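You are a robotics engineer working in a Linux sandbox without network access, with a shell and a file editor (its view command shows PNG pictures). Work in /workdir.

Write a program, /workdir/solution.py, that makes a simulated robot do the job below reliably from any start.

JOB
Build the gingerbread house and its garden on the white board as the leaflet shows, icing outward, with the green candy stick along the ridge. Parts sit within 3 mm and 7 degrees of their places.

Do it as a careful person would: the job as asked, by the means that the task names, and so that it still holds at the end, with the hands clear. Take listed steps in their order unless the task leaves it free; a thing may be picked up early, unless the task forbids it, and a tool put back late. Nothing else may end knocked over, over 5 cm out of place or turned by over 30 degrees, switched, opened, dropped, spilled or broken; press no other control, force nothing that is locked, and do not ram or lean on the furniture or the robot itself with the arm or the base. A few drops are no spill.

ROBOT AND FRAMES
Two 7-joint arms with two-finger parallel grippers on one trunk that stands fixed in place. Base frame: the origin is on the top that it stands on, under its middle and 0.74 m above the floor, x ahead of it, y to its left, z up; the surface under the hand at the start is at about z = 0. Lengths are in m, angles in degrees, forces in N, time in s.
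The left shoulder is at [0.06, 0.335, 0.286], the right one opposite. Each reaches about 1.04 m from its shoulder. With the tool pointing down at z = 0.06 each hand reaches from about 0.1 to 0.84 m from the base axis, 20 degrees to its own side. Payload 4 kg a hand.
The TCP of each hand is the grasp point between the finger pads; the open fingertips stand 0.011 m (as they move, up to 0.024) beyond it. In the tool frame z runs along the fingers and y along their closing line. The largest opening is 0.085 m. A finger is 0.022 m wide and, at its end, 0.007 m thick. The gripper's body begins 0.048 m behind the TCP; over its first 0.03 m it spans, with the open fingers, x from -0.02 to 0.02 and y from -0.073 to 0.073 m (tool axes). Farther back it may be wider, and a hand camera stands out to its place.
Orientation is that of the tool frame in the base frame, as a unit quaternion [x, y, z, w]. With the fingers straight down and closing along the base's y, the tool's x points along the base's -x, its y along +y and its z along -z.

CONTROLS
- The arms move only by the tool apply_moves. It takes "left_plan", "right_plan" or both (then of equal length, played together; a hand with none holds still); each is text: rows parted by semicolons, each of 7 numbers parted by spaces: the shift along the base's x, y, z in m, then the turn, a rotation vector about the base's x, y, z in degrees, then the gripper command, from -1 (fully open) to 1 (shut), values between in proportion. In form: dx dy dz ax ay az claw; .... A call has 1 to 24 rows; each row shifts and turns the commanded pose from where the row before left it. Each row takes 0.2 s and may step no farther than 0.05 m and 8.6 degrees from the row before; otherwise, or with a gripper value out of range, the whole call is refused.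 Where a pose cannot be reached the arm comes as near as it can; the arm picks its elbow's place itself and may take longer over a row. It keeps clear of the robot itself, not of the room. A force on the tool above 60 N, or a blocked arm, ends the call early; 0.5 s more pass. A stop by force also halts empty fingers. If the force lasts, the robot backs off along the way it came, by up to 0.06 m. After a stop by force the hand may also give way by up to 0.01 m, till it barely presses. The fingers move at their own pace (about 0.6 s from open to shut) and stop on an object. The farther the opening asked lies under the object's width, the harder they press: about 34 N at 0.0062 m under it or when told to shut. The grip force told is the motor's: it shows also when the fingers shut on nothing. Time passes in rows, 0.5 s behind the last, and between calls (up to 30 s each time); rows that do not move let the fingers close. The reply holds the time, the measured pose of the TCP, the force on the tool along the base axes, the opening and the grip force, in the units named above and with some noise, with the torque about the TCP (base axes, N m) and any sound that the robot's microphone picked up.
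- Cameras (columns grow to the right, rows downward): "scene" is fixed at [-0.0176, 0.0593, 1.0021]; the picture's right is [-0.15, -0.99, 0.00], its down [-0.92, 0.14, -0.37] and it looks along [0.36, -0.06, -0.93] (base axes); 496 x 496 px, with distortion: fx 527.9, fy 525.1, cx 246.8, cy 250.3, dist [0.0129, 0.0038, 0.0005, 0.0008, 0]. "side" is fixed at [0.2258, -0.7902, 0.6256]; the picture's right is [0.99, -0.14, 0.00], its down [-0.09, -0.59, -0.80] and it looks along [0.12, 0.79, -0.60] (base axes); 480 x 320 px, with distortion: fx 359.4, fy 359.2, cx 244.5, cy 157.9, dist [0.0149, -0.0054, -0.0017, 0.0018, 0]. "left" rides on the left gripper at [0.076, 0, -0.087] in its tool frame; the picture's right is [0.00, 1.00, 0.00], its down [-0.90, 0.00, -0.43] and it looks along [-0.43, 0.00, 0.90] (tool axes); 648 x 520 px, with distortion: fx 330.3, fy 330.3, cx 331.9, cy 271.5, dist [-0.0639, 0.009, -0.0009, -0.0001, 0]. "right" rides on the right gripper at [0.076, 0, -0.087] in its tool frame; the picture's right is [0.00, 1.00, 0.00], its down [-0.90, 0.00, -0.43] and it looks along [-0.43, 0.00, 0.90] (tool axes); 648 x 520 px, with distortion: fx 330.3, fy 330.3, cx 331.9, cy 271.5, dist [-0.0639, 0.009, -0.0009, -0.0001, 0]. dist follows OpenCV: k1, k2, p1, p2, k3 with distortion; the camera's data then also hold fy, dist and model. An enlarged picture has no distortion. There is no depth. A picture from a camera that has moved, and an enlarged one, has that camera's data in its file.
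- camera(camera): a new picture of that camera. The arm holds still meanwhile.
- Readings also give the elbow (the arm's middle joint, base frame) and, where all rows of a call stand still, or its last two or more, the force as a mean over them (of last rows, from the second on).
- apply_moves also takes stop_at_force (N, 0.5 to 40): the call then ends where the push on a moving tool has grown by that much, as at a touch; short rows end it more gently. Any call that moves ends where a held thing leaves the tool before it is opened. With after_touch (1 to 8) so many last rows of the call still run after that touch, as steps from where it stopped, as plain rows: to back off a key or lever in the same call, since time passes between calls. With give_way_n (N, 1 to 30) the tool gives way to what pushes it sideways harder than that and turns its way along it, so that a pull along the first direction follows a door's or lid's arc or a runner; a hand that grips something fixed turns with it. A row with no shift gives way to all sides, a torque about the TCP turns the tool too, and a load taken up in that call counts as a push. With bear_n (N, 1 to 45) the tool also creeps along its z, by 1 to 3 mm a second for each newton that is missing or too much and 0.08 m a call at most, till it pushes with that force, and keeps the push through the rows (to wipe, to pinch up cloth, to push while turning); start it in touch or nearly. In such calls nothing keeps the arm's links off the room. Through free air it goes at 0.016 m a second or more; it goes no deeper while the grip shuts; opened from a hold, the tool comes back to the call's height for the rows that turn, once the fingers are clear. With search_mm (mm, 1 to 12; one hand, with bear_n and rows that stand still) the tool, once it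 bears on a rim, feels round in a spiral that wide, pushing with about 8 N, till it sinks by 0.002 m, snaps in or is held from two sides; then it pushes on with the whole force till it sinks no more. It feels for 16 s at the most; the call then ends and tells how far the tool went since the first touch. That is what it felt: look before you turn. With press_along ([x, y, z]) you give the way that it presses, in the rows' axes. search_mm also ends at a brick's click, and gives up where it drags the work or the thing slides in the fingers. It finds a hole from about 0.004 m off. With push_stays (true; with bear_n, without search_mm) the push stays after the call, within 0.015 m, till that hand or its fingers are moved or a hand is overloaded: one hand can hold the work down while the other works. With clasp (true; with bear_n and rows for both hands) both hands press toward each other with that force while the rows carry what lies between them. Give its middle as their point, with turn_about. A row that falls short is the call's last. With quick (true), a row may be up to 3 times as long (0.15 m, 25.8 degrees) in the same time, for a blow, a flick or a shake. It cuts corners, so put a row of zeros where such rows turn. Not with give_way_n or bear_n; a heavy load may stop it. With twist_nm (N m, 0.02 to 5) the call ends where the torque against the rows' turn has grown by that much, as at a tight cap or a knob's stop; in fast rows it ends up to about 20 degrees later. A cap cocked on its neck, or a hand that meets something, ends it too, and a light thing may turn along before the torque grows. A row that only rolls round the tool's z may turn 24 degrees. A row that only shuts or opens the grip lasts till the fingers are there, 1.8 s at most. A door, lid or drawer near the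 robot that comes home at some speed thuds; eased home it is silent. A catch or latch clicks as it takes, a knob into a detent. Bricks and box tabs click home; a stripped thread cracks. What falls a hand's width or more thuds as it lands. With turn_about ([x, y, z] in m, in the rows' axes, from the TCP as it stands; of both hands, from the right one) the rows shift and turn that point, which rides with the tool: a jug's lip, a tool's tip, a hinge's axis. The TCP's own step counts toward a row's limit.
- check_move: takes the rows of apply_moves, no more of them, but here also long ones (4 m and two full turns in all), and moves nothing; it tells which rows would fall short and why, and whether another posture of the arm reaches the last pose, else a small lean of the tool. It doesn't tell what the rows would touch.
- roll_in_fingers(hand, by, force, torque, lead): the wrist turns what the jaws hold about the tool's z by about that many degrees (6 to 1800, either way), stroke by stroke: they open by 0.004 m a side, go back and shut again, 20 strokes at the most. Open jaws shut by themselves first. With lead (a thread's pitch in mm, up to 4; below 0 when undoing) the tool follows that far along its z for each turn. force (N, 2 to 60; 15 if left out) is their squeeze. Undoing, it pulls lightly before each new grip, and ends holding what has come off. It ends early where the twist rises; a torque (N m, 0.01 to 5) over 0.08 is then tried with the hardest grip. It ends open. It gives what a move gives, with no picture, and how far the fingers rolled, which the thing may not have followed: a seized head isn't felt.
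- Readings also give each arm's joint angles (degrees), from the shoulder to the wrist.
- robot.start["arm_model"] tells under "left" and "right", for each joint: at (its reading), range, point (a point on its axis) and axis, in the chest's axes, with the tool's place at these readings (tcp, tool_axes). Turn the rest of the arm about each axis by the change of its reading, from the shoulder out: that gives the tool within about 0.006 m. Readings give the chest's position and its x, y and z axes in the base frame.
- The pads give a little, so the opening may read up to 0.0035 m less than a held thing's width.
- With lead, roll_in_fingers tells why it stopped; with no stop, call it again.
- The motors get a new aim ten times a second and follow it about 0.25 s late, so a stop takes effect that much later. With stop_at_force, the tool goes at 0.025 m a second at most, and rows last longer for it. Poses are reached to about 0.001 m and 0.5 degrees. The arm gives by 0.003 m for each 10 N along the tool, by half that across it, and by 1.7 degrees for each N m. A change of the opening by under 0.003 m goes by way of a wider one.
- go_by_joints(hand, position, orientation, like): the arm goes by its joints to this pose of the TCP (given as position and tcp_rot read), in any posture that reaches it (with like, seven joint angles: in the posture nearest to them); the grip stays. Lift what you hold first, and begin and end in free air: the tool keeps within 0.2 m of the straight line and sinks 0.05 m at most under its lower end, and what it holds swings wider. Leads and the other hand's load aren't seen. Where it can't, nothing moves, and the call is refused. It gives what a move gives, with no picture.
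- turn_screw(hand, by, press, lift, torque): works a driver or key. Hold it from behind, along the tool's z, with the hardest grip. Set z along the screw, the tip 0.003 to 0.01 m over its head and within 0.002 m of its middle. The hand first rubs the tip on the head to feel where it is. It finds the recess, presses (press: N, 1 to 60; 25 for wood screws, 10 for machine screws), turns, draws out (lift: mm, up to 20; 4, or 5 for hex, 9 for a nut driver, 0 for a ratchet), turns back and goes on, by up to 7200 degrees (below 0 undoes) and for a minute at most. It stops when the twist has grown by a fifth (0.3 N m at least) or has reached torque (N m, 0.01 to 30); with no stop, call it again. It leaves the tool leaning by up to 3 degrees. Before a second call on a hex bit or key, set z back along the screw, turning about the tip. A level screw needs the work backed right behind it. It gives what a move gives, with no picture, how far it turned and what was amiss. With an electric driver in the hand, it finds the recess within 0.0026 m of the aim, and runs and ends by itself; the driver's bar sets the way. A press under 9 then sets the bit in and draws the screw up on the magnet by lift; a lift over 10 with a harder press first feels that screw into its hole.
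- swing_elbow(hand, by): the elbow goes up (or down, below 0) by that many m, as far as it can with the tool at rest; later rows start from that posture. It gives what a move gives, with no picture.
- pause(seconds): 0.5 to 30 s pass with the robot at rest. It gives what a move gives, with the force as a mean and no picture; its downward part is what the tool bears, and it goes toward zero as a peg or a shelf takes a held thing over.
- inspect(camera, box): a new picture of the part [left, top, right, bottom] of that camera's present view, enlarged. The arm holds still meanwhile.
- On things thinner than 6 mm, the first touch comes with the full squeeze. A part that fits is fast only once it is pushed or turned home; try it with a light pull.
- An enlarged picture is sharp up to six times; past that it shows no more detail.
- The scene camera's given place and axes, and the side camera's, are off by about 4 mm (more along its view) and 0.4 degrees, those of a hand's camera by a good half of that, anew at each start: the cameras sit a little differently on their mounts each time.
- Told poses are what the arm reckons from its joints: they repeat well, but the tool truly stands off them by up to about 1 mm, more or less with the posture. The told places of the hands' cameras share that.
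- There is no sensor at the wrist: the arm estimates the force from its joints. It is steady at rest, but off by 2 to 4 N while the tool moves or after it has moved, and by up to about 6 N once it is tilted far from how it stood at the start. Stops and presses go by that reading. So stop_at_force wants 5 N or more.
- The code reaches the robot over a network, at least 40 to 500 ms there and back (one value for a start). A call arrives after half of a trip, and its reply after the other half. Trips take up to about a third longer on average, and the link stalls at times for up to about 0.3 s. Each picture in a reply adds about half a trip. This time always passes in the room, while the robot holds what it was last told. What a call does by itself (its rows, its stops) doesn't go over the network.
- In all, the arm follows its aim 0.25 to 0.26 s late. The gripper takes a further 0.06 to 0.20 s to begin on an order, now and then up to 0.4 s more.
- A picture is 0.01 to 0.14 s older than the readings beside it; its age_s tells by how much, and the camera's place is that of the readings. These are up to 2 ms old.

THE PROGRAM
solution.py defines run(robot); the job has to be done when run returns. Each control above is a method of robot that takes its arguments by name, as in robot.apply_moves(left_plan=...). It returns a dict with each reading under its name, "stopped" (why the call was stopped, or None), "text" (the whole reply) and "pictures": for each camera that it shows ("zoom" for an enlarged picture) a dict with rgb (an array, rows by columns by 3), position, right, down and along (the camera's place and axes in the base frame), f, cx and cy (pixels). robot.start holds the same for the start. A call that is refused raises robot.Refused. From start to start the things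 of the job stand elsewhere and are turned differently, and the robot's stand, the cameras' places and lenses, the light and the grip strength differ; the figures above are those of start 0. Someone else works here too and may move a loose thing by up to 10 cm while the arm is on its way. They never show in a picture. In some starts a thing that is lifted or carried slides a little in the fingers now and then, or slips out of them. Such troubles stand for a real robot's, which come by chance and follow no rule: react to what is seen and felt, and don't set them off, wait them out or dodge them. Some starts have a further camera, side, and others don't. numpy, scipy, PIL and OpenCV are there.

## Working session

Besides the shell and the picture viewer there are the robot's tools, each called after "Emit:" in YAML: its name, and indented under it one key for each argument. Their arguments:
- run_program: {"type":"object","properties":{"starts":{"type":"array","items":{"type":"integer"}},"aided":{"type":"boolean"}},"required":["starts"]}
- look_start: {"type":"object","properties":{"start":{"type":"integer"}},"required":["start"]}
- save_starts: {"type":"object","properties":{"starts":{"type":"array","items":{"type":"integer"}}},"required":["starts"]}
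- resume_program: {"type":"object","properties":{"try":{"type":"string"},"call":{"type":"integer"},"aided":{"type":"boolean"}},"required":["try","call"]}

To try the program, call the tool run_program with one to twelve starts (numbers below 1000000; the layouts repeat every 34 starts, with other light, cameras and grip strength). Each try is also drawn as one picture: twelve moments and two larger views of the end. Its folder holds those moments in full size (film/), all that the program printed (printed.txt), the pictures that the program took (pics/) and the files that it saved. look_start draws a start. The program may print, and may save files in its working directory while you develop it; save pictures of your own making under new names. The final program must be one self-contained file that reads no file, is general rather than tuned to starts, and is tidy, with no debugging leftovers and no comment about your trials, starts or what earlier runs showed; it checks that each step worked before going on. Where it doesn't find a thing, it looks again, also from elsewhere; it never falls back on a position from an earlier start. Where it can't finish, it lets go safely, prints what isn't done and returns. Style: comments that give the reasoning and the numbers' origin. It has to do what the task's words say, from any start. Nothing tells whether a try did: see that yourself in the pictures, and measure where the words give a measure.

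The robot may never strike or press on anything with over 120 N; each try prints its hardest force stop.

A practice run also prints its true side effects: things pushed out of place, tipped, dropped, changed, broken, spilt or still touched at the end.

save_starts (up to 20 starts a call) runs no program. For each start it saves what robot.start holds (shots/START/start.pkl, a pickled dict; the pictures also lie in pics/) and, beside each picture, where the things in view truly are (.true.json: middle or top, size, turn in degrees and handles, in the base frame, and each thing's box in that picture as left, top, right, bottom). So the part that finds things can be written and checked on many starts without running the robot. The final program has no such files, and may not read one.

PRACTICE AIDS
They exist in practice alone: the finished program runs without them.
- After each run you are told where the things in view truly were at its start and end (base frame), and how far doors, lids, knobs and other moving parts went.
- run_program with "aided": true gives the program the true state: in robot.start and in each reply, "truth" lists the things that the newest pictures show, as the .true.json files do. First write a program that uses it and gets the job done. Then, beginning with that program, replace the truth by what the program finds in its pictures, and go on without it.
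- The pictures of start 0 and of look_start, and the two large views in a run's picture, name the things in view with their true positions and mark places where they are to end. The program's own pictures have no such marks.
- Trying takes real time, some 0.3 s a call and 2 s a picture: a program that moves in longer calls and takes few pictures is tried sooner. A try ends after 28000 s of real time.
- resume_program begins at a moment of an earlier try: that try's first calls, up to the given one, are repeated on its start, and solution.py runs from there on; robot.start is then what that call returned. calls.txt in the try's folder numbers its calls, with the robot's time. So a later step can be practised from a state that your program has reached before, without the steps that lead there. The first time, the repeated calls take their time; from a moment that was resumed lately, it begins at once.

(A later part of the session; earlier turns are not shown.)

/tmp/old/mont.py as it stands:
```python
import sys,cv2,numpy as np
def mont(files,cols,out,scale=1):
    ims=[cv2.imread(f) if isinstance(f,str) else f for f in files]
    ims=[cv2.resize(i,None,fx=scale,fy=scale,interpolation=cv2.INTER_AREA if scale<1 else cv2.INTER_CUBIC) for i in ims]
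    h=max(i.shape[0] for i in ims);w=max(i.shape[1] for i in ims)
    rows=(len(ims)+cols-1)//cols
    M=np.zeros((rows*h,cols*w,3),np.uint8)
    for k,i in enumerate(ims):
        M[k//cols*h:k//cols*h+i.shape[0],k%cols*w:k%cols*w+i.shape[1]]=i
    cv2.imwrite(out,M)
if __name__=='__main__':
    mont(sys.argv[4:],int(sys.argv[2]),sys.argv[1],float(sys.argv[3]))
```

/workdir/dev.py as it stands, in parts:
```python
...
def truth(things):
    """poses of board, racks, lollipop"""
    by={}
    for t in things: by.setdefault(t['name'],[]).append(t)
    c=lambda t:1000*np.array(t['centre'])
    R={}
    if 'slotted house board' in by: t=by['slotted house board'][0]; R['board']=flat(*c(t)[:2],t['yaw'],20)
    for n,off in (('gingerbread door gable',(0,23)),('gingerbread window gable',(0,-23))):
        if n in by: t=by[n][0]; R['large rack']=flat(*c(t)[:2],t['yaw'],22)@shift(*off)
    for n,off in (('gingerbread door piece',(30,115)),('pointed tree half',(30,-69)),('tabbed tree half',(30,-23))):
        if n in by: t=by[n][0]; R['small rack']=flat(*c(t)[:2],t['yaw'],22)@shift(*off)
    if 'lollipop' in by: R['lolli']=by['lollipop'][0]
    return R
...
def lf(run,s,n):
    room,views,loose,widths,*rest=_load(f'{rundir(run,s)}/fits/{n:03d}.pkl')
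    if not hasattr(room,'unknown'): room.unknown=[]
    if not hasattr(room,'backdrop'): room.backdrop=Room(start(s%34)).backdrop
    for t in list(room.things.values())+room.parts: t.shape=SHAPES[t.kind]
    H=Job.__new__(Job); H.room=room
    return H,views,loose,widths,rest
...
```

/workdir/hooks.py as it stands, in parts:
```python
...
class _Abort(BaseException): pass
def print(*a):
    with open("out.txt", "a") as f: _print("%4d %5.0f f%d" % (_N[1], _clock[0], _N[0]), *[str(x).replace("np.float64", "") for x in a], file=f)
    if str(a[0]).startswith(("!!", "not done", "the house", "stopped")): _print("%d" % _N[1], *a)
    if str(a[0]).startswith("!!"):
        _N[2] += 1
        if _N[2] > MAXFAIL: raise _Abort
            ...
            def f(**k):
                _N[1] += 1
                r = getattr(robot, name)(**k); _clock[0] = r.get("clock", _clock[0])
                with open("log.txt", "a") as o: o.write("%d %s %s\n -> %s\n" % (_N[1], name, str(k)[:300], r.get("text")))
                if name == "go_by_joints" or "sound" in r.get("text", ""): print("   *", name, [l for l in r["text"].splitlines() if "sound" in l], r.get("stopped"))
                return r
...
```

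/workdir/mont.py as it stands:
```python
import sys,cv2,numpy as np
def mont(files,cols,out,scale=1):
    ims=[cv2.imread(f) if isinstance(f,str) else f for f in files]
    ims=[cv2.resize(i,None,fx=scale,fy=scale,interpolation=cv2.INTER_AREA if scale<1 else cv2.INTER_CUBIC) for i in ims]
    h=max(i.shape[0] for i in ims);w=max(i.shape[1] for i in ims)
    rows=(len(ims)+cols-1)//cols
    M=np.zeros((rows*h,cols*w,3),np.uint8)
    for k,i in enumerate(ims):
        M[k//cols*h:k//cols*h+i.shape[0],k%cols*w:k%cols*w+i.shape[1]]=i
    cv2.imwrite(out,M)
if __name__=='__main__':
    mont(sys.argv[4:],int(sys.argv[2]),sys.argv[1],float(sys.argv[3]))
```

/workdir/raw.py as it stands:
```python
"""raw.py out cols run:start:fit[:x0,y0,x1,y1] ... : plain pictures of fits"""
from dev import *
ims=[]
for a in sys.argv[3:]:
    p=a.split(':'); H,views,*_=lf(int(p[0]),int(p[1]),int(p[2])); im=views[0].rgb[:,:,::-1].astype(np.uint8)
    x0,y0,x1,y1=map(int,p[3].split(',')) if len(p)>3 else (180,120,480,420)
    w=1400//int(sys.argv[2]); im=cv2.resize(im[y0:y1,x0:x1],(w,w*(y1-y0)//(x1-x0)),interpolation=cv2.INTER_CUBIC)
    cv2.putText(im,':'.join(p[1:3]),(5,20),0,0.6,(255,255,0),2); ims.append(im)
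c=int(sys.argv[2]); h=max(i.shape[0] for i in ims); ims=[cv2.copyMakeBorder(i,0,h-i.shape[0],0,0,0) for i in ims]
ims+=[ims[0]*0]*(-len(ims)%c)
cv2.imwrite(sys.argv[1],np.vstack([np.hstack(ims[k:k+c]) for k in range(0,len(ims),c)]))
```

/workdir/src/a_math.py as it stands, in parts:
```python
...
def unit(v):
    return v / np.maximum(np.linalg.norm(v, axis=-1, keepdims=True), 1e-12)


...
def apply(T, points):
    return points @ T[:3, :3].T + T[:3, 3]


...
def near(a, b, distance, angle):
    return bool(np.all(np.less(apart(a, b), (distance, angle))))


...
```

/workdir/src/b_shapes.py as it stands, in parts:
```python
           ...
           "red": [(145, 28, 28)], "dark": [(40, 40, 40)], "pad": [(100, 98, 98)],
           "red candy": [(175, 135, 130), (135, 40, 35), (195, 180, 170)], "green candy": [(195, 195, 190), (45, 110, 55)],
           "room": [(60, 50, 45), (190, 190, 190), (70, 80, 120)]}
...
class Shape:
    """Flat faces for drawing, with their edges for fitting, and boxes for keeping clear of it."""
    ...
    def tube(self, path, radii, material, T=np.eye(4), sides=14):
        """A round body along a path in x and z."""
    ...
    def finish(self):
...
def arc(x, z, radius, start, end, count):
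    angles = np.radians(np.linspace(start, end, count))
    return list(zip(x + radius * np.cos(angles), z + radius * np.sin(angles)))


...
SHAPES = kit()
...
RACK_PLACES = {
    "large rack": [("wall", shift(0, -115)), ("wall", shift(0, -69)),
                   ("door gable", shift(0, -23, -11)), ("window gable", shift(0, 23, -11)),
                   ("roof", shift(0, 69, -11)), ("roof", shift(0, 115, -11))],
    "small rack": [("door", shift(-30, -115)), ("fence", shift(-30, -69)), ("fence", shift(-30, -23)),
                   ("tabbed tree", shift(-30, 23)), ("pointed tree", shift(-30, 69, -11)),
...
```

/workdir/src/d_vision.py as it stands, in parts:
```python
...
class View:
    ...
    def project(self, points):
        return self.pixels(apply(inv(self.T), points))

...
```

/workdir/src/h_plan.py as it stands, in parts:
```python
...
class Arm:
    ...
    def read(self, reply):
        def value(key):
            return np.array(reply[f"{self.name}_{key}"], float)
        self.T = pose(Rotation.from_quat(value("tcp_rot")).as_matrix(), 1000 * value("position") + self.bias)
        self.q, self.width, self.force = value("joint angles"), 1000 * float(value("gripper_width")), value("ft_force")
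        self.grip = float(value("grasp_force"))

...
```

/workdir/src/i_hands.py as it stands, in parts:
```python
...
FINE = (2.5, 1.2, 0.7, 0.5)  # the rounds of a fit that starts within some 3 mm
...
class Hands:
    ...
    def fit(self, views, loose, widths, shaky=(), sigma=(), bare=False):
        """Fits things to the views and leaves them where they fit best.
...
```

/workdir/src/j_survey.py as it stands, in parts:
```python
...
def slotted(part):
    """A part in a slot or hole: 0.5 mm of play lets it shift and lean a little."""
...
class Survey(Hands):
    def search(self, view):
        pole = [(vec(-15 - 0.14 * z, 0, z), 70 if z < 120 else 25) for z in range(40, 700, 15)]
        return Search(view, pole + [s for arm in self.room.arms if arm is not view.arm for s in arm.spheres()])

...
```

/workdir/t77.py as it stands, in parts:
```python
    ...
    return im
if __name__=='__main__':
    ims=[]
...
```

View /workdir/m.png

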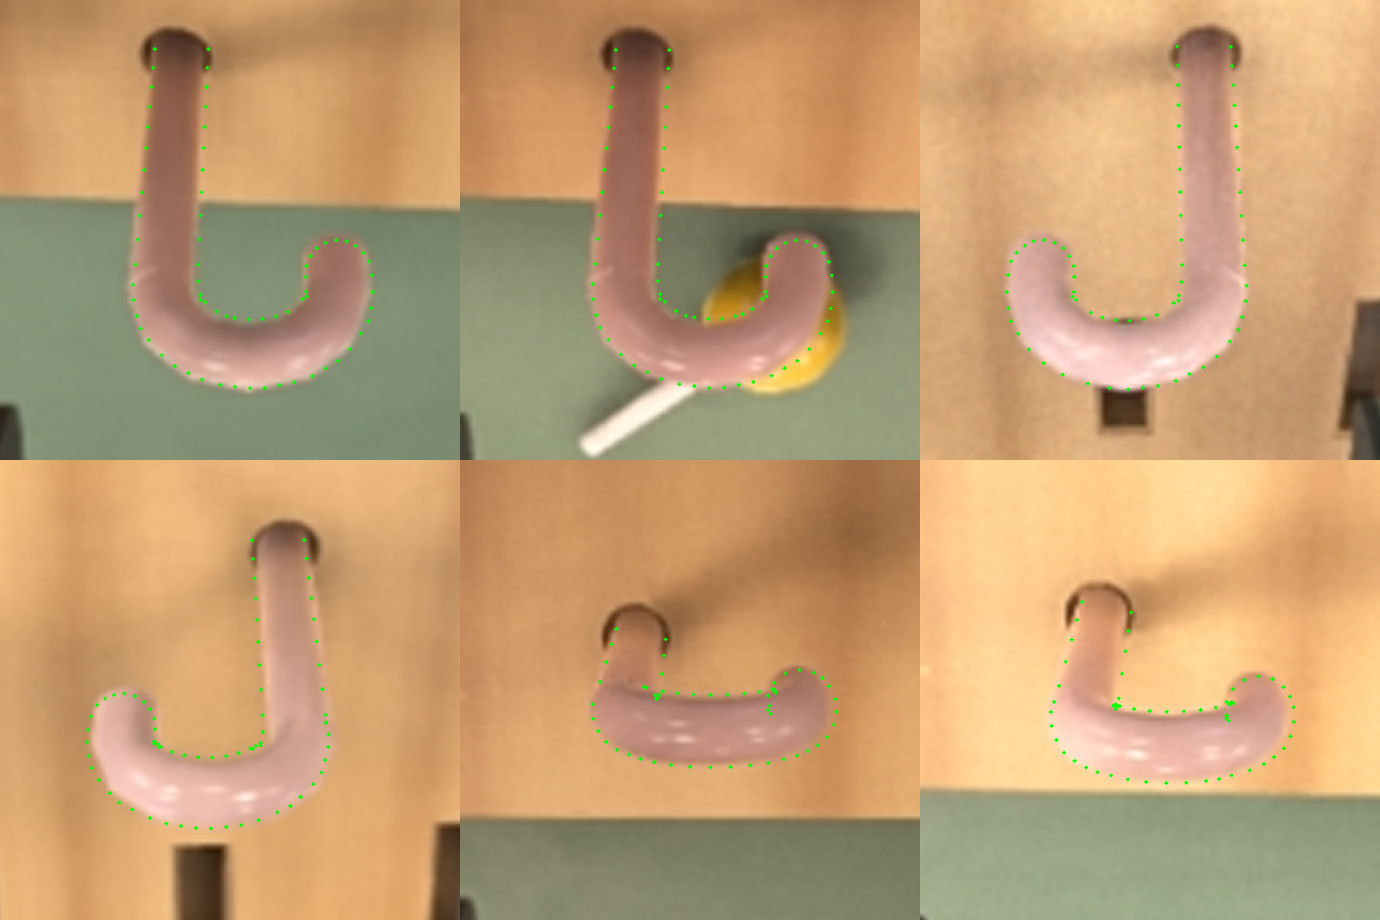

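```bash
cd /workdir; export OMP_NUM_THREADS=1
cat > t78.py <<'P'
from dev import *
import re
def cane(h=65,R=11,r=4,rs=4,end=195,cap=1.):
    path=[(R-x,z) for x,z in arc(0,h,R,0,end,10)]
    d=unit(np.subtract(path[-1],path[-2])); a=np.radians((30,55,80))
    tip=[tuple(path[-1]+d*r*cap*s) for s in np.sin(a)]
    return Shape().tube([(0,0),(0,h-2)]+path+tip,[rs,rs]+[r]*10+list(r*np.cos(a)),"red candy").finish()
cases=[]
for s in (104,107,110,113,116,119,122,123,128,130,132,135):
    L=open(f'runs/037_start{s}/out.txt').read().splitlines()
    for k,l in enumerate(L):
        if 'refit cane' in l and 'refit small rack' in L[k-1]:
            n=int(re.search(r' f(\d+)',l)[1]); H,views,loose,w,rest=lf(37,s,n)
            if near(loose[0][0].local,RACK_PLACES['small rack'][5][1],.1,.1) or near(loose[0][0].local,RACK_PLACES['small rack'][6][1],.1,.1): cases.append((s,n,H,views,loose[0][0]))
print(len(cases))
def test(shape):
    out=[]
    for s,n,H,views,p in cases:
        p.shape=shape; b=p.local; fit=H.fit(views,[slotted(p)],FINE); p.local=b
        m,w=fit.matches[0]; out.append(np.r_[fit.x[:6],np.sqrt((m**2*w).sum()/w.sum()),w.mean(),fit.of[p][1]])
    return np.array(out)
if __name__=='__main__':
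    o=test(SHAPES['cane']); print('old',np.sqrt((o[:,3:6]**2).mean(0)),o[:,6:8].mean(0).round(3))
    for kw in eval(sys.argv[1]):
        o=test(cane(**kw)); far=o[:,8]>170
        print(kw,np.sqrt((o[:,3:6]**2).mean(0)),o[:,6:8].mean(0).round(3).tolist(),'yaw',o[far,5].round(1),'lean y',o[:,4].mean().round(1),flush=True)
P
timeout 550 python t78.py "[dict(end=e,r=r,h=h) for e in (185,195,205) for r,h in ((4,65),(4.2,65),(4.2,65.5))]"
```

```text
22
old [0.44 0.2  2.24] [0.27 0.65]
{'end': 185, 'r': 4, 'h': 65} [0.58 0.28 1.67] [0.268, 0.643] yaw [ 1.3 -1.8  2.3  0.1 -4.7 -0.9  0.1 -3.8  0. ] lean y -0.2
{'end': 185, 'r': 4.2, 'h': 65} [0.55 0.26 1.9 ] [0.281, 0.655] yaw [ 1.3 -4.8  0.3  0.1 -5.  -0.6  1.  -4.   0.1] lean y -0.2
{'end': 185, 'r': 4.2, 'h': 65.5} [0.38 0.25 2.09] [0.287, 0.654] yaw [ 1.8 -5.8  0.6  0.3 -5.1 -1.4  1.7 -4.1 -0.2] lean y -0.2
{'end': 195, 'r': 4, 'h': 65} [0.79 0.24 2.85] [0.26, 0.634] yaw [ 5.3 -3.7  3.8  4.7 -3.8 -4.7  5.2 -4.2 -2.6] lean y -0.1
{'end': 195, 'r': 4.2, 'h': 65} [0.65 0.23 2.19] [0.272, 0.644] yaw [ 4.3 -3.5  2.5  3.1 -3.5 -3.4  3.9 -3.  -2.5] lean y -0.1
{'end': 195, 'r': 4.2, 'h': 65.5} [0.44 0.22 2.29] [0.277, 0.643] yaw [ 4.5 -3.7  2.5  3.4 -3.5 -3.6  4.1 -3.1 -2.7] lean y -0.1
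{'end': 205, 'r': 4, 'h': 65} [0.5  0.25 0.84] [0.276, 0.607] yaw [ 0.1 -1.   0.8 -0.5 -1.9 -1.2 -0.2 -2.3 -0.4] lean y -0.2
{'end': 205, 'r': 4.2, 'h': 65} [0.43 0.26 0.87] [0.298, 0.614] yaw [ 0.1 -1.8  0.3 -0.7 -2.1 -0.9 -0.4 -2.  -0.1] lean y -0.2
{'end': 205, 'r': 4.2, 'h': 65.5} [0.25 0.25 0.89] [0.303, 0.612] yaw [ 0.4 -1.8  0.4 -0.5 -2.1 -1.2  0.1 -2.  -0.3] lean y -0.2
```

```bash
cd /workdir; for s in 104 110 116 119 123 128 130 132 135; do echo "== $s"; awk '/plan lollipop/{p=1} /review/{p=0} p' runs/037_start$s/out.txt | grep -v "refit board\|refit small\|over \|fingers \[\|refit lolli" | awk '{ $2=""; print }' | sed 's/  */ /g; s/\[ /[/g' | uniq | awk '/ line /{split($0,a,"]"); sub(/.*line /,"",a[1]); printf "%s] ", a[1]; next} / in /{printf "in %s ", $4; next} / held /{printf "(%s %s %s) ", $4,$6,$7; next} {print "\n" $0}' | grep -v '^$' | cut -c1-420; done
```

```text
== 104
364 f136 plan lollipop 2.4 [('leave', 'left', 'lollipop')] 26 [-0.87 0. -0.5 ] [-4. 0. 65.]
374 f137 at [-0.4 0.4 -1.3 0.1 0.1 -0. ]
375 f137 grip 26.0 20.0 23.9 16.9
380 f141 measured [-0.5 -1.6 -1.3 -2.3 -0.6 -6.3]
380 f141 plan lollipop 0.1 [('leave', 'left', 'lollipop')] 23.900000000000002 [-0.86 0.04 -0.51] [-4. 1. 64.]
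(0.78 1.3 4.1) [0 0 0] in 16.9 (0.6 1.0 3.8) (0.62 1.1 2.8) [2.2 0. 0. ] in 16.6 (0.64 1.1 2.3) (0.65 1.2 1.0) [-1.1 1.9 0. ] in 16.6 (0.64 0.9 2.5) (0.68 1.1 1.4) [-1.1 -1.9 0. ] in 15.8 (0.74 1.0 6.2) (0.74 1.2 6.4) [2.2 -0. 0. ] in 15.9 (0.61 1.0 2.9) (0.62 1.1 1.9) [-1.1 1.9 0. ] in 15.9 (0.72 0.8 5.3) (0.68 1.0 0.9) [-1.1 -1.9 0. ] in 15.7 (0.71 0.9 6.3) (0.6 0.9 1.7) [4.2 0. 0. ] in 15.5 (0.68 1.1 2.2) (0.66 1.
460 f166 measured [1.4 -3.1 -3.4 2.1 7.6 -6.7]
460 f166 plan lollipop 3.3 [('leave', 'left', 'the table'), ('take', 'left', 'the table'), ('leave', 'left', 'lollipop')] 23.900000000000002 [-0.92 0.02 -0.39] [-5. 1. 64.]
(0.97 0.7 3.2) [0 0 0] in -0.4 (0.98 1.3 2.2) 
477 f171 verify 2 [-0.9 -0.3 0.3 0.3 1. -2.1]
477 f171 plan lollipop 2.2 [('leave', 'left', 'lollipop')] 26 [-0.97 0. -0.26] [-5. 0. 66.]
484 f172 at [0.2 0.4 0.1 -0.1 0.2 -0. ]
485 f172 grip 26.0 20.0 23.9 14.4
490 f176 measured [0.7 1.5 -0.1 -3. 1.5 -1.6]
490 f176 plan lollipop 0.4 [('leave', 'left', 'lollipop')] 23.900000000000002 [-0.96 -0.05 -0.28] [-5. -1. 65.]
(0.63 1.6 1.2) [0 0 0] in 1.7 (0.83 0.9 1.2) 
504 f182 verify 1 [1.2 0.4 -0.1 -0.6 1.6 0. ]
== 110
420 f165 plan lollipop 6.1 [('leave', 'left', 'the table'), ('take', 'right', 'the table'), ('leave', 'right', 'lollipop')] 26 [-0.97 0. 0.26] [-5. 0. 68.]
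428 f166 at [0.6 -0.4 0.1 0.2 0.1 0.2]
429 f166 grip 26.0 20.0 23.9 16.3
434 f170 measured [0.3 -0.4 1. 2.2 -2.1 -0.8]
434 f170 plan lollipop 3.9 [('leave', 'left', 'the table'), ('take', 'right', 'the table'), ('leave', 'right', 'lollipop')] 23.900000000000002 [-0.97 -0.04 0.23] [-5. -0. 68.]
(0.95 0.9 0.6) [0 0 0] in -0.7 (0.96 0.8 1.0) 
450 f173 verify 2 [-0.8 1.2 -0. -0. 6.1 -1.6]
450 f173 plan lollipop 2.5 [('leave', 'right', 'lollipop')] 26 [-0.87 0. -0.5 ] [-4. 0. 65.]
459 f174 at [-0.4 0.3 -0.1 0. 0. 0.1]
460 f174 grip 26.0 20.0 23.9 15.9
465 f178 measured [-0.7 -0.1 -0. 0.4 -0.6 0.4]
465 f178 plan lollipop 0.1 [('leave', 'right', 'lollipop')] 23.900000000000002 [-0.86 -0.01 -0.51] [-4. -0. 64.]
(0.95 1.6 2.5) [0 0 0] in 1.9 (1.0 1.7 1.7) 
478 f184 verify 1 [-2. 3.4 0.1 -4.6 -2.6 0. ]
484 f186 verify 2 [0.2 -0.5 1.4 -0. 0.4 1.1]
== 116
379 f142 plan lollipop 2.5 [('leave', 'right', 'lollipop')] 26 [-0.71 0. -0.71] [-4. 0. 63.]
384 f143 at [-0.1 -0. -0.4 0.5 -0.1 -0.1]
385 f143 grip 26.0 20.0 24.0 9.4
390 f147 measured [0.6 -0.3 -0.8 0.8 -0.1 -0.1]
390 f147 plan lollipop 0.3 [('leave', 'right', 'lollipop')] 24.0 [-0.71 0.01 -0.7 ] [-3. 0. 63.]
(0.91 1.4 1.5) [0 0 0] in 1.7 (0.67 0.5 0.4) 
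401 f153 verify 1 [-2.3 0.6 -0.1 -0.7 -3.1 -0. ]
== 119
375 f147 plan lollipop 4.7 [('leave', 'right', 'lollipop')] 26 [-0.97 0.15 -0.21] [-5. 1. 66.]
380 f148 at [-0. 0.7 -0.5 0.3 0.1 -0. ]
381 f148 grip 26.0 20.0 25.2 13.5
386 f152 measured [1.2 0.7 -1. 3.7 3.1 -2.1]
386 f152 plan lollipop 0.4 [('leave', 'right', 'lollipop')] 25.2 [-0.95 0.23 -0.22] [-5. 2. 64.]
(0.8 0.4 3.4) [0 0 0] in 0.9 (0.88 0.3 1.7) 
400 f158 verify 1 [-0.1 0.7 -0. -1. 0.3 -0. ]
== 123
394 f143 plan lollipop 3.3 [('leave', 'left', 'lollipop')] 26 [-0.97 0. -0.26] [-5. 0. 66.]
403 f144 at [-0.4 0.1 0. 0.2 -0. -0.3]
404 f144 grip 26.0 20.0 24.1 13.9
409 f148 measured [0.4 -0.1 0.7 -0. 2.7 0.2]
409 f148 plan lollipop 1.0 [('leave', 'left', 'lollipop')] 24.1 [-0.95 -0. -0.3 ] [-5. 0. 65.]
(0.82 1.2 0.2) [0 0 0] in 2.0 (0.73 0.3 1.0) 
420 f154 verify 1 [0.6 1.3 0. -1.7 0.9 0. ]
== 128
387 f142 plan lollipop 6.3 [('leave', 'left', 'the table'), ('take', 'right', 'the table'), ('leave', 'right', 'lollipop')] 26 [-0.87 0. 0.5 ] [-4. 0. 69.]
397 f143 at [0.5 -0.1 -0.3 0.2 0.1 -0.2]
398 f143 grip 26.0 20.0 24.1 16.0
403 f147 measured [-0.6 0.1 3.5 0.2 -0.9 0.1]
403 f147 plan lollipop 3.7 [('leave', 'left', 'the table'), ('take', 'right', 'the table'), ('leave', 'right', 'lollipop')] 24.1 [-0.87 -0. 0.49] [-2. -0. 68.]
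(0.99 1.3 1.5) [0 0 0] in -0.7 (0.99 1.1 2.0) 
420 f150 verify 2 [1.6 1. 0.8 0.7 0.9 -0.3]
420 f150 plan lollipop 2.3 [('leave', 'right', 'lollipop')] 26 [-0.71 0. -0.71] [-4. 0. 63.]
430 f151 at [0.6 -0.4 0.2 0.4 0.1 -0.4]
431 f151 grip 26.0 20.0 24.1 15.7
437 f155 measured [-0.5 0.3 0.6 -0.6 0.1 0.6]
437 f155 plan lollipop 0.1 [('leave', 'right', 'lollipop')] 24.1 [-0.71 0.01 -0.7 ] [-3. 0. 64.]
(0.99 1.4 1.0) [0 0 0] in 1.5 (0.98 1.8 1.6) 
450 f161 verify 1 [-1.1 -2.4 -0. 3.2 -1.6 -0. ]
== 130
491 f173 plan lollipop 5.7 [('leave', 'right', 'lollipop')] 5 [-0.87 0. -0.5 ] [-2. 0. 37.]
497 f174 at [0.8 -0.4 0.2 0. 0. 0.3]
498 f174 grip 5.0 0 3.6 34.9
504 f178 measured [0.5 -0.1 -0.3 0.1 0.3 0.2]
504 f178 plan lollipop 0.6 [('leave', 'right', 'lollipop')] 3.6 [-0.86 0. -0.5 ] [-2. 0. 36.]
(0.37 0.6 3.7) in lollipop: 
511 f185 measured [0.1 0.1 0.4 0. -1.2 0.1]
511 f185 plan lollipop 0.6 [('leave', 'right', 'lollipop')] 3.6 [-0.87 0. -0.49] [-2. -0. 36.]
(0.35 0.7 1.6) [0 0 0] in 2.4 (0.36 0.5 0.6) 
531 f199 verify 3 [0.2 3.8 1.5 -1.3 3.3 -0.5]
531 f199 plan lollipop 1.7 [('leave', 'right', 'lollipop')] 26 [-0.5 0. -0.87] [-2. 0. 63.]
537 f201 at [-1. -0.1 -0.4 -0.4 0.2 0.3]
538 f201 grip 26.0 20.0 22.8 13.1
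(0.88 1.9 4.5) [0 0 0] in 15.6 (0.81 1.1 2.8) (0.92 1.5 5.0) [2.2 0. 0. ] in 15.2 (0.82 1.2 5.0) (0.88 1.5 5.0) [-1.1 1.9 0. ] in 15.1 (0.88 1.1 3.3) (0.82 1.2 5.8) [-1.1 -1.9 0. ] in 14.2 (0.84 0.8 7.4) (0.86 1.0 5.0) [2.2 -0. 0. ] in 13.5 (0.48 0.8 1.0) 
581 f213 !! lollipop: it didn't go in
589 f221 measured [-1.9 2.6 -3.1 -3. -7. 3.9]
589 f221 plan lollipop 0.3 [('leave', 'right', 'lollipop')] 22.8 [-0.39 0.06 -0.92] [-4. 1. 59.]
(0.8 1.3 0.7) [-1.1 1.9 0. ] in 17.4 (0.77 1.3 0.8) (0.81 1.5 0.4) [-1.1 -1.9 0. ] in 17.2 (0.74 1.4 1.2) (0.77 1.4 1.4) [4.2 0. 0. ] in 17.0 (0.73 1.4 1.6) (0.78 1.4 1.7) [-3.4 2.5 0. ] in 16.7 (0.77 1.5 2.5) (0.81 1.5 2.3) [1.3 -4. 0. ] in 16.6 (0.74 1.5 2.7) (0.79 1.5 2.7) [1.3 4. 0. ] in 2.4 (0.7 1.4 4.4) 
650 f245 verify 3 [-4.3 -0.6 1.7 -0.5 -9.5 -2.8]
650 f245 plan lollipop 1.7 [('leave', 'right', 'lollipop')] 26 [-0.71 0. -0.71] [-4. 0. 63.]
656 f247 at [-0.2 0.1 -0.3 0.1 -0.3 -0.2]
657 f247 grip 26.0 20.0 20.4 0.0
659 f247 !! lollipop: the fingers closed to 20.4 mm
664 f247 plan lollipop 1.8 [('leave', 'right', 'lollipop')] 26 [-0.5 0. -0.87] [-2. 0. 63.]
669 f249 at [-0.2 0.2 -0. -0.1 0.2 0.1]
670 f249 grip 26.0 20.0 20.4 0.0
672 f249 !! lollipop: the fingers closed to 20.4 mm
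677 f249 plan lollipop 1.9 [('leave', 'right', 'lollipop')] 26 [-0.5 0. -0.87] [-2. 0. 63.]
682 f251 at [-0.1 -0.1 0.1 0.2 0.2 0.2]
683 f251 grip 26.0 20.0 20.4 0.0
685 f251 !! lollipop: the fingers closed to 20.4 mm
690 f251 plan lollipop 1.9 [('leave', 'left', 'lollipop')] 26 [-0.5 0. -0.87] [-2. 0. 63.]
697 f253 at [0.1 -0. -0.7 -0. 0.1 0.2]
698 f253 grip 26.0 20.0 20.0 0.0
700 f253 !! lollipop: the fingers closed to 20.0 mm
707 f253 plan lollipop 1.9 [('leave', 'left', 'lollipop')] 26 [-0.5 0. -0.87] [-2. 0. 63.]
714 f255 at [-0.2 0.7 -1.3 0. -0.3 0.1]
715 f255 grip 26.0 20.0 21.6 3.8
717 f256 !! lollipop: it slipped out of the fingers
724 f256 strays [(1.2, array([229., -191., 82.]))]
731 f286 made out lollipop [0.06 0.06 0.73 0.36 0.32 0.38 0.21 0.55 0.32 0.47 0.35 0.39 0.42 0.41] [271. -152. 92.] [-0.33 -0.05 -0.94]
737 f286 strays [((6.4), array([275., -489., 15.])), ((2.8), array([206., -497., 15.])), ((6.5), array([349., -482., 15.])), ((6.0), array([425., -473., 15.]))]
743 f312 made out lollipop [0.21 0.19 0.22 0.2 0.35 0.31 0.37 0.36 0.24 0.26 0.33 0.2 ] [206. -495. 50.] [0.52 -0.53 -0.67]
749 f312 strays [((1.5), array([29., 40., 15.])), ((8.0), array([185., 177., 15.])), ((6.3), array([231., 184., 15.])), ((7.6), array([138., 177., 15.])), ((2.2), array([681., 61., 15.])), ((2.9), array([184., 354., 15.]))]
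755 f313 refit large rack 0.98 203 [0.6 -2.3 1.7 -0. 0.1 0. ]
755 f314 refit large rack 0.98 204 [0.6 -2.1 1.9 -0. 0.1 0.1]
755 f336 made out lollipop [0.14 0.17 0.15 0.16 0.17 0.11 0.11 0.15 0.16 0.13 0.16] [72. 36. 70.] [0.55 -0.3 -0.78]
763 f358 made out lollipop [0.12 0.11 0.11 0.13 0.11 0.14 0.13 0.13 0.16 0.17] [620. 94. 48.] [0.12 -0.97 -0.23]
765 f358 real 2482 cpu 258
== 132
383 f172 plan lollipop 2.2 [('leave', 'right', 'lollipop')] 26 [-0.97 0. -0.26] [-5. 0. 66.]
392 f173 at [-0.5 0.2 -1. 0. 0.1 0.1]
393 f173 grip 26.0 20.0 24.3 11.8
398 f177 measured [2. -2.3 -0.6 6. 1.8 2. ]
398 f177 plan lollipop 0.4 [('leave', 'right', 'lollipop')] 24.299999999999997 [-0.95 0.11 -0.28] [-5. 1. 64.]
(0.78 1.3 3.3) [0 0 0] in 16.5 (0.62 1.0 3.7) (0.86 1.4 3.1) [2.2 0. 0. ] in 16.2 (0.64 1.1 4.7) (0.79 1.4 4.9) [-1.1 1.9 0. ] in 2.2 (0.7 0.6 1.8) 
429 f187 verify 1 [-0.9 3.6 -0.1 -5. -1.1 -0. ]
== 135
354 f134 plan lollipop 4.8 [('leave', 'left', 'lollipop')] 26 [-0.97 0. -0.26] [-5. 0. 66.]
364 f135 at [0.5 -0.7 -0.1 -0.2 0.1 0.1]
365 f135 grip 26.0 20.0 24.5 7.4
371 f139 measured [1. 0.2 0.3 -1.6 2.5 0.5]
371 f139 plan lollipop 1.5 [('leave', 'left', 'lollipop')] 24.5 [-0.96 -0.03 -0.3 ] [-5. -0. 65.]
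(0.93 0.7 0.5) [0 0 0] in 1.3 (0.77 0.3 1.0) 
386 f145 verify 1 [1.2 3.9 -0.1 -5.4 1.2 0. ]
390 f147 verify 2 [1.3 3.7 1.4 -3.1 -0. -0.8]
390 f147 plan lollipop 1.7 [('leave', 'left', 'lollipop')] 26 [-0.5 0. -0.87] [-2. 0. 63.]
396 f149 at [-0.3 0.1 0. -0. -0.3 -0.4]
397 f149 grip 26.0 20.0 24.8 8.3
(0.99 0.8 1.9) [0 0 0] in 1.6 (0.96 0.4 5.7) 
411 f155 verify 1 [-0.6 1.7 -0. -2.7 -1.1 -0. ]
```

```bash
cd /workdir; export OMP_NUM_THREADS=1; python raw.py m.png 3 37:130:174:100,50,548,470 37:130:179:100,50,548,470 37:130:187:100,50,548,470 37:130:201:100,50,548,470 37:130:247:100,50,548,470 37:130:255:100,50,548,470; cat t72.py
```

```text
from dev import *
from t6 import desc
allg=GRASPS['lollipop']
for s in map(int,sys.argv[1:]):
    room=true_room(s); board=room.things['board']; line=f'{s}:'
    used=set()
    for g in STEPS:
        for seat in g:
            if seat.kind=='lollipop': continue
            p=next(p for p in room.parts if p.kind==seat.kind and not p.done); p.local=seat.poses[0]; p.base=board; p.seat=seat; p.done=True
    ps=[p for p in room.parts if p.kind=='lollipop']
    if not ps: print(s,'none'); continue
    line+=' %s tilt %.0f'%(ps[0].T[:3,3].round(),np.degrees(np.arccos(ps[0].T[2,2])))
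    for G in (allg,[g for g in allg if g.width>20]):
        GRASPS['lollipop']=G; t=time.time()
        try:
            c,part,stops=room.choose(ps,SEATS['lollipop']); line+=f' | {c:.1f} w{stops[0].grasp.width} '+','.join(desc(x) for x in stops[1::2])
        except Failed: line+=' | !!'
        line+=' %.0fs'%(time.time()-t)
    print(line,flush=True)
```

View /workdir/m.png

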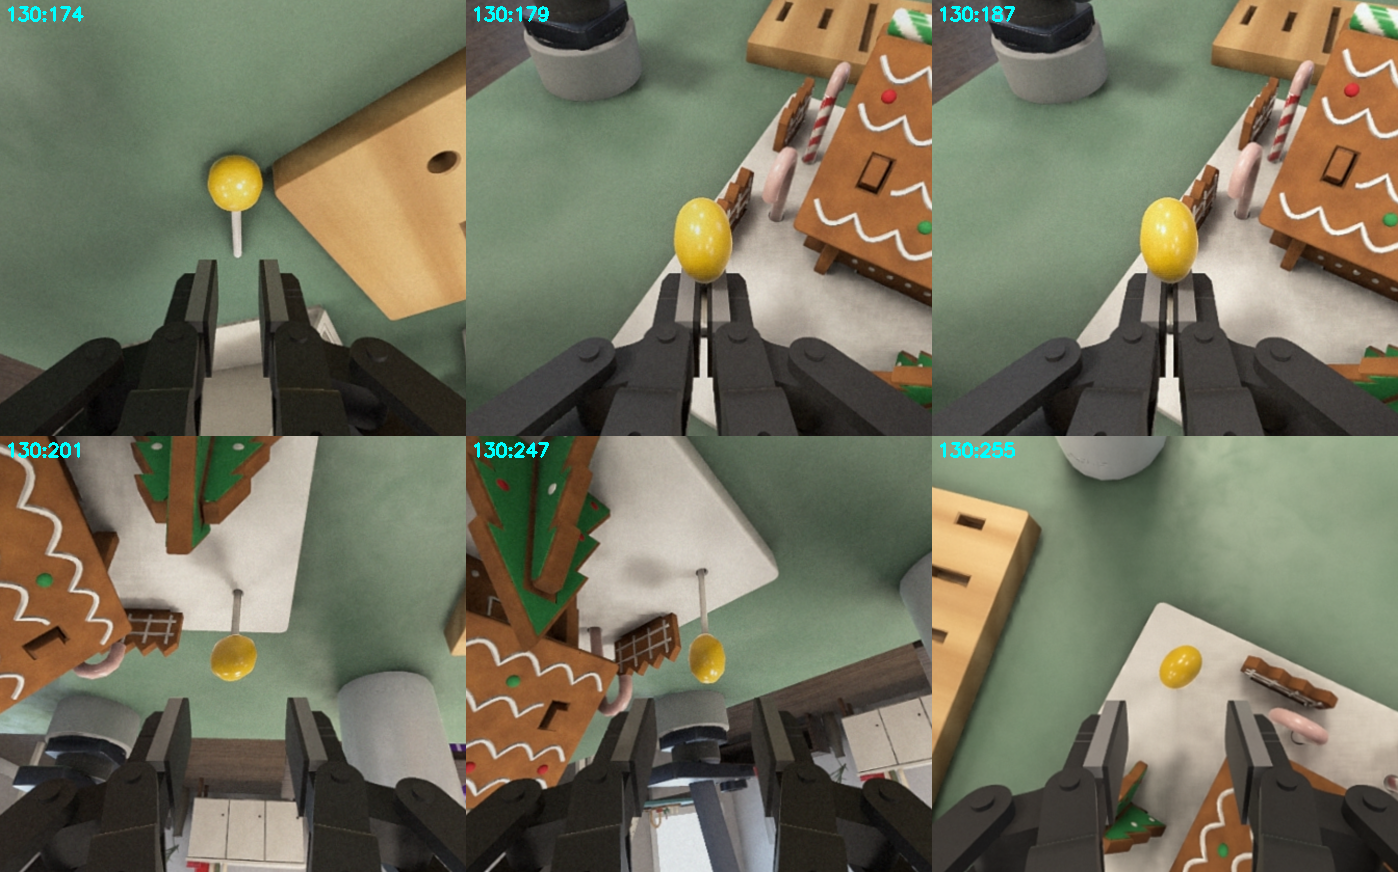

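```bash
cd /workdir; for d in runs/02[5-9]_* runs/03[0-7]_*; do r=$(grep -h " grip 26\| grip 5.0\| grip 5 " $d/out.txt 2>/dev/null | awk '{printf "%s/%s/%s/%s  ", $5,$6,$7,$8}' | cut -c1-150); [ -n "$r" ] && echo "$d $r"; done; cat e8.py | head -50
```

```text
runs/030_start102 26/20/24.8/17.9  
runs/030_start108 26/20/24.4/7.4  26/20/24.9/9.0  
runs/030_start111 26/20/24.3/9.1  
runs/030_start115 26/20/24.7/18.4  
runs/032_start109 5/0/4.4/17.7  
runs/032_start111 26/20/24.3/8.8  
runs/032_start112 26/20/23.9/12.4  
runs/032_start114 5/0/4.3/19.9  
runs/032_start126 5/0/4.5/23.8  
runs/032_start128 26/20/24.4/16.1  5/0/4.1/30.3  
runs/037_start104 26.0/20.0/23.9/16.9  26.0/20.0/23.9/14.4  
runs/037_start110 26.0/20.0/23.9/16.3  26.0/20.0/23.9/15.9  
runs/037_start116 26.0/20.0/24.0/9.4  
runs/037_start119 26.0/20.0/25.2/13.5  
runs/037_start123 26.0/20.0/24.1/13.9  
runs/037_start128 26.0/20.0/24.1/16.0  26.0/20.0/24.1/15.7  
runs/037_start130 5.0/0/3.6/34.9  26.0/20.0/22.8/13.1  26.0/20.0/20.4/0.0  26.0/20.0/20.4/0.0  26.0/20.0/20.4/0.0  26.0/20.0/20.0/0.0  26.0/20.0/21.6/3.8  
runs/037_start132 26.0/20.0/24.3/11.8  
runs/037_start135 26.0/20.0/24.5/7.4  26.0/20.0/24.8/8.3  
from dev import *
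sub('k_job.py',('[:3, 1]) > 0.3','[:3, 1]) > 0.25'),('''                    if parts[0].seat is seat and self.confirm(parts[0]):
                        return True
''','''                    parts[0].done = parts[0].seat is seat and any(near(parts[0].local, T, 2.4, 6) for T in seat.poses)
                    if parts[0].done:
                        return True
'''))
s=open('src/j_survey.py').read()
a,b=s.index('        for seat, place in places:\n            error'),s.index('    def find(self')
s=s[:a]+'''        if part.kind in ("wall", "door gable", "window gable", "roof"):
            self.face_up(part, max(views, key=lambda view: abs(unit(apply(inv(T @ middle), view.T[:3, 3]))[1])))
        for seat, place in sorted(places, key=lambda item: apart(room.frame(item[0]) @ item[1], part.T)[1] // 20):
            local = inv(room.frame(seat)) @ part.T
            error = (local - place)[:3, 3]
            if (np.linalg.norm(np.cross(error, seat.way)) < 3 and -3 < -error @ seat.way < seat.depth
                    and local[:3, 2] @ place[:3, 2] > 0.98):
                part.local = place if part.kind not in LYING and near(local, place, 2, 5) else local
                part.base, part.seat = room.things[seat.base], seat
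                break
        return True

'''+s[b:]
open('src/j_survey.py','w').write(s)
s=open('mock.py').read()
a,b=s.index("                for j in range(999):"),s.index("                p.put(T); print")
s=s[:a]+'''                mode=(e.split(':')+['table'])[2]; slabs=[t for t in s.w.things.values() if t.kind!='leaflet']; others=D.Solids([b for t in s.w.known() if t is not p and t not in slabs for b in t.boxes()]+D.POST)
                for j in range(9999):
                    T=flat(*(c[:2]+s.rng.normal(0,30+j/20,2)),s.rng.uniform(0,360))@(D.LYING[p.kind][s.rng.integers(len(D.LYING[p.kind]))] if p.kind in D.LYING else shift(z=3.3)@turn(x=s.rng.choice([90,-90]))@shift(*-p.shape.middle))
                    m=apply(T,p.shape.middle)
                    if mode=='table' and own.gaps(T@own.T,fixed)[0]>8 and T[0,3]>130 and T[0,3]<520: break
                    if mode!='table':
                        b=next((b for b in slabs if (np.abs(apply(inv(b.T),m)[:2])<b.shape.corners.max(0)[:2]+(-5 if mode=='top' else 15)).all()),None)
                        if not b: continue
                        T=shift(z=b.T[2,3])@T
                        if mode=='lean':
                            T=shift(*m[:2],m[2]+b.T[2,3]*.55)@turn(*s.rng.normal(0,20,2))@shift(*-m[:2],-m[2]-b.T[2,3])@T
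                            if not 0<own.gaps(T@own.T,fixed)[0]<1.5 or not 0<apply(T,p.shape.corners)[:,2].min()<1.5: continue
                        if own.gaps(T@own.T,others)[0]>8: break
'''+s[b:]
s=s.replace("                        if b.kind!='leaflet' and (np.abs(apply(inv(b.T)@p.T","                        if b.kind!='leaflet' and (np.abs(apply(inv(b.T)@p.T")
open('mock.py','w').write(s)
```

```bash
cd /workdir; export OMP_NUM_THREADS=1; awk '$1>=375 && $1<=400' runs/037_start104/out.txt | cut -c1-120;  awk '$1>=393 && $1<=430' runs/037_start132/out.txt | cut -c1-120
cat > ov.py <<'P'
"""ov.py cols run:start:fit[:view] ... : model outline (as before the fit) over the picture, zoomed on the fitted thing"""
from dev import *
ims=[]; cols=int(sys.argv[1]); size=1400//cols
for a in sys.argv[2:]:
    p=list(map(int,a.split(':')))+[0]; H,views,loose,w,rest=lf(*p[:3]); view=views[p[3]]; part=loose[0][0]
    for t in H.room.parts+list(H.room.things.values()): t.scale=np.ones(3)
    fit=H.fit([view],[(t,t.local,(1e-3,)*6) for t in [part]+[H.room.things['board']]*(part.kind!='board')],(0.5,),bare=True); e=fit.edges[0]
    px=view.project(apply(part.T,part.shape.corners)); c=(px.max(0)+px.min(0))/2; R=np.ptp(px,axis=0).max()/2*1.25+25; k=size/(2*R)
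    M=np.array([[k,0,-(c[0]-R)*k],[0,k,-(c[1]-R)*k]]); im=cv2.warpAffine(view.rgb[:,:,::-1].astype(np.uint8),M,(size,size),flags=cv2.INTER_CUBIC)
    for q,b in zip(e.pixels,e.body): cv2.circle(im,tuple(np.round((M[:,:2]@q+M[:,2])*16).astype(int)),18,(0,255,0) if b==0 else (255,255,0),-1,cv2.LINE_AA,4)
    cv2.putText(im,a,(5,20),0,0.6,(255,255,0),2); ims.append(im)
ims+=[ims[0]*0]*(-len(ims)%cols)
cv2.imwrite('m.png',np.vstack([np.hstack(ims[k:k+cols]) for k in range(0,len(ims),cols)]))
P
python ov.py 4 37:104:141:0 37:104:141:1 37:104:144 37:104:145 37:132:177:0 37:132:177:1 37:132:180 37:132:181
```

```text
 375   788 f137  grip 26.0 20.0 23.9 16.9
 380   796 f138   fingers [  0.99 129.4 ]
 380   796 f139   refit lollipop 0.97 342 [-0.7 -4.6 -0.7 -0.5 -0.5 -5. ]
 380   796 f140   refit lollipop 0.97 342 [-0.  -0.1  0.  -1.4  0.  -1. ]
 380   796 f141   refit lollipop 0.96 341 [-0.2  0.  -0.2 -0.4 -0.1 -0.3]
 380   796 f141  measured [-0.5 -1.6 -1.3 -2.3 -0.6 -6.3]
 380   796 f141 plan lollipop 0.1 [('leave', 'left', 'lollipop')] 23.900000000000002 [-0.86  0.04 -0.51] [-4.  1. 64.]
 383   803 f142   refit board 0.98 252 [ 1.1  0.8  0.2  0.1 -0.2  0.1]
 383   803 f143   refit board 0.98 253 [-0.4 -0.1 -0.3  0.  -0.   0. ]
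 383   803 f144  held 0.78 160 1.3 4.1 False
 388   811 f144   line [0 0 0] [-0.3 -0.5  0. ]
 390   812 f144  in 16.9 [ -0.6  -0.4 -16.8  -0.   -0.1  -0.2]
 390   812 f145  held 0.6 139 1.0 3.8 False
 392   815 f146  held 0.62 172 1.1 2.8 False
 395   820 f146   line [2.2 0.  0. ] [-0.1 -0.   0.4]
 397   821 f146  in 16.6 [ -2.5  -1.1 -16.6  -0.1   0.    0.3]
 397   821 f147  held 0.64 141 1.1 2.3 False
 399   824 f148  held 0.65 170 1.2 1.0 False
 393   728 f173  grip 26.0 20.0 24.3 11.8
 398   735 f174   fingers [  0.91 175.26]
 398   735 f175   refit lollipop 0.94 283 [ 2.4 -4.8  1.   3.3  1.8  3.1]
 398   735 f176   refit lollipop 0.92 282 [ 0.   0.  -0.   1.3  0.1 -0.5]
 398   735 f177   refit lollipop 0.93 287 [ 0.   0.  -0.5  1.4  0.  -0.5]
 398   735 f177  measured [ 2.  -2.3 -0.6  6.   1.8  2. ]
 398   735 f177 plan lollipop 0.4 [('leave', 'right', 'lollipop')] 24.299999999999997 [-0.95  0.11 -0.28] [-5.  1. 64.]
 401   741 f178   refit board 1.0 382 [ 2.6 -1.4  0.  -0.  -0.1 -0. ]
 401   741 f179   refit board 1.0 382 [ 0.2  0.  -0.1 -0.  -0.   0.1]
 401   741 f180  held 0.78 78 1.3 3.3 False
 406   747 f180   line [0 0 0] [ 0.7 -0.1  0.3]
 408   748 f180  in 16.5 [  0.5  -0.1 -16.5   0.1  -0.1   0.1]
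 408   748 f181  held 0.62 86 1.0 3.7 False
 410   751 f182  held 0.86 82 1.4 3.1 False
 415   757 f182   line [2.2 0.  0. ] [ 0.  -0.1  0. ]
 417   758 f182  in 16.2 [ -1.1   0.7 -16.   -0.4  -0.3  -0. ]
 417   758 f183  held 0.64 84 1.1 4.7 False
 419   760 f184  held 0.79 82 1.4 4.9 False
 424   766 f184   line [-1.1  1.9  0. ] [-0.7 -0.1  0.2]
 426   769 f184  in 2.2 [ 0.4 -2.6 -2.1 -0.4  0.  -0. ]
 426   769 f185  held 0.7 81 0.6 1.8 False
 429   773 f186   refit board 0.99 427 [-0.4  0.5 -0.3 -0.3 -0.1 -0.1]
 429   773 f187   refit lollipop 0.95 122 [-0.1  0.1  0.  -5.  -1.1 -0. ]
 429   773 f187  verify 1 [-0.9  3.6 -0.1 -5.  -1.1 -0. ]
 429   773 f187  verify 1 [-0.9  3.6 -0.1 -5.  -1.1 -0. ]
```

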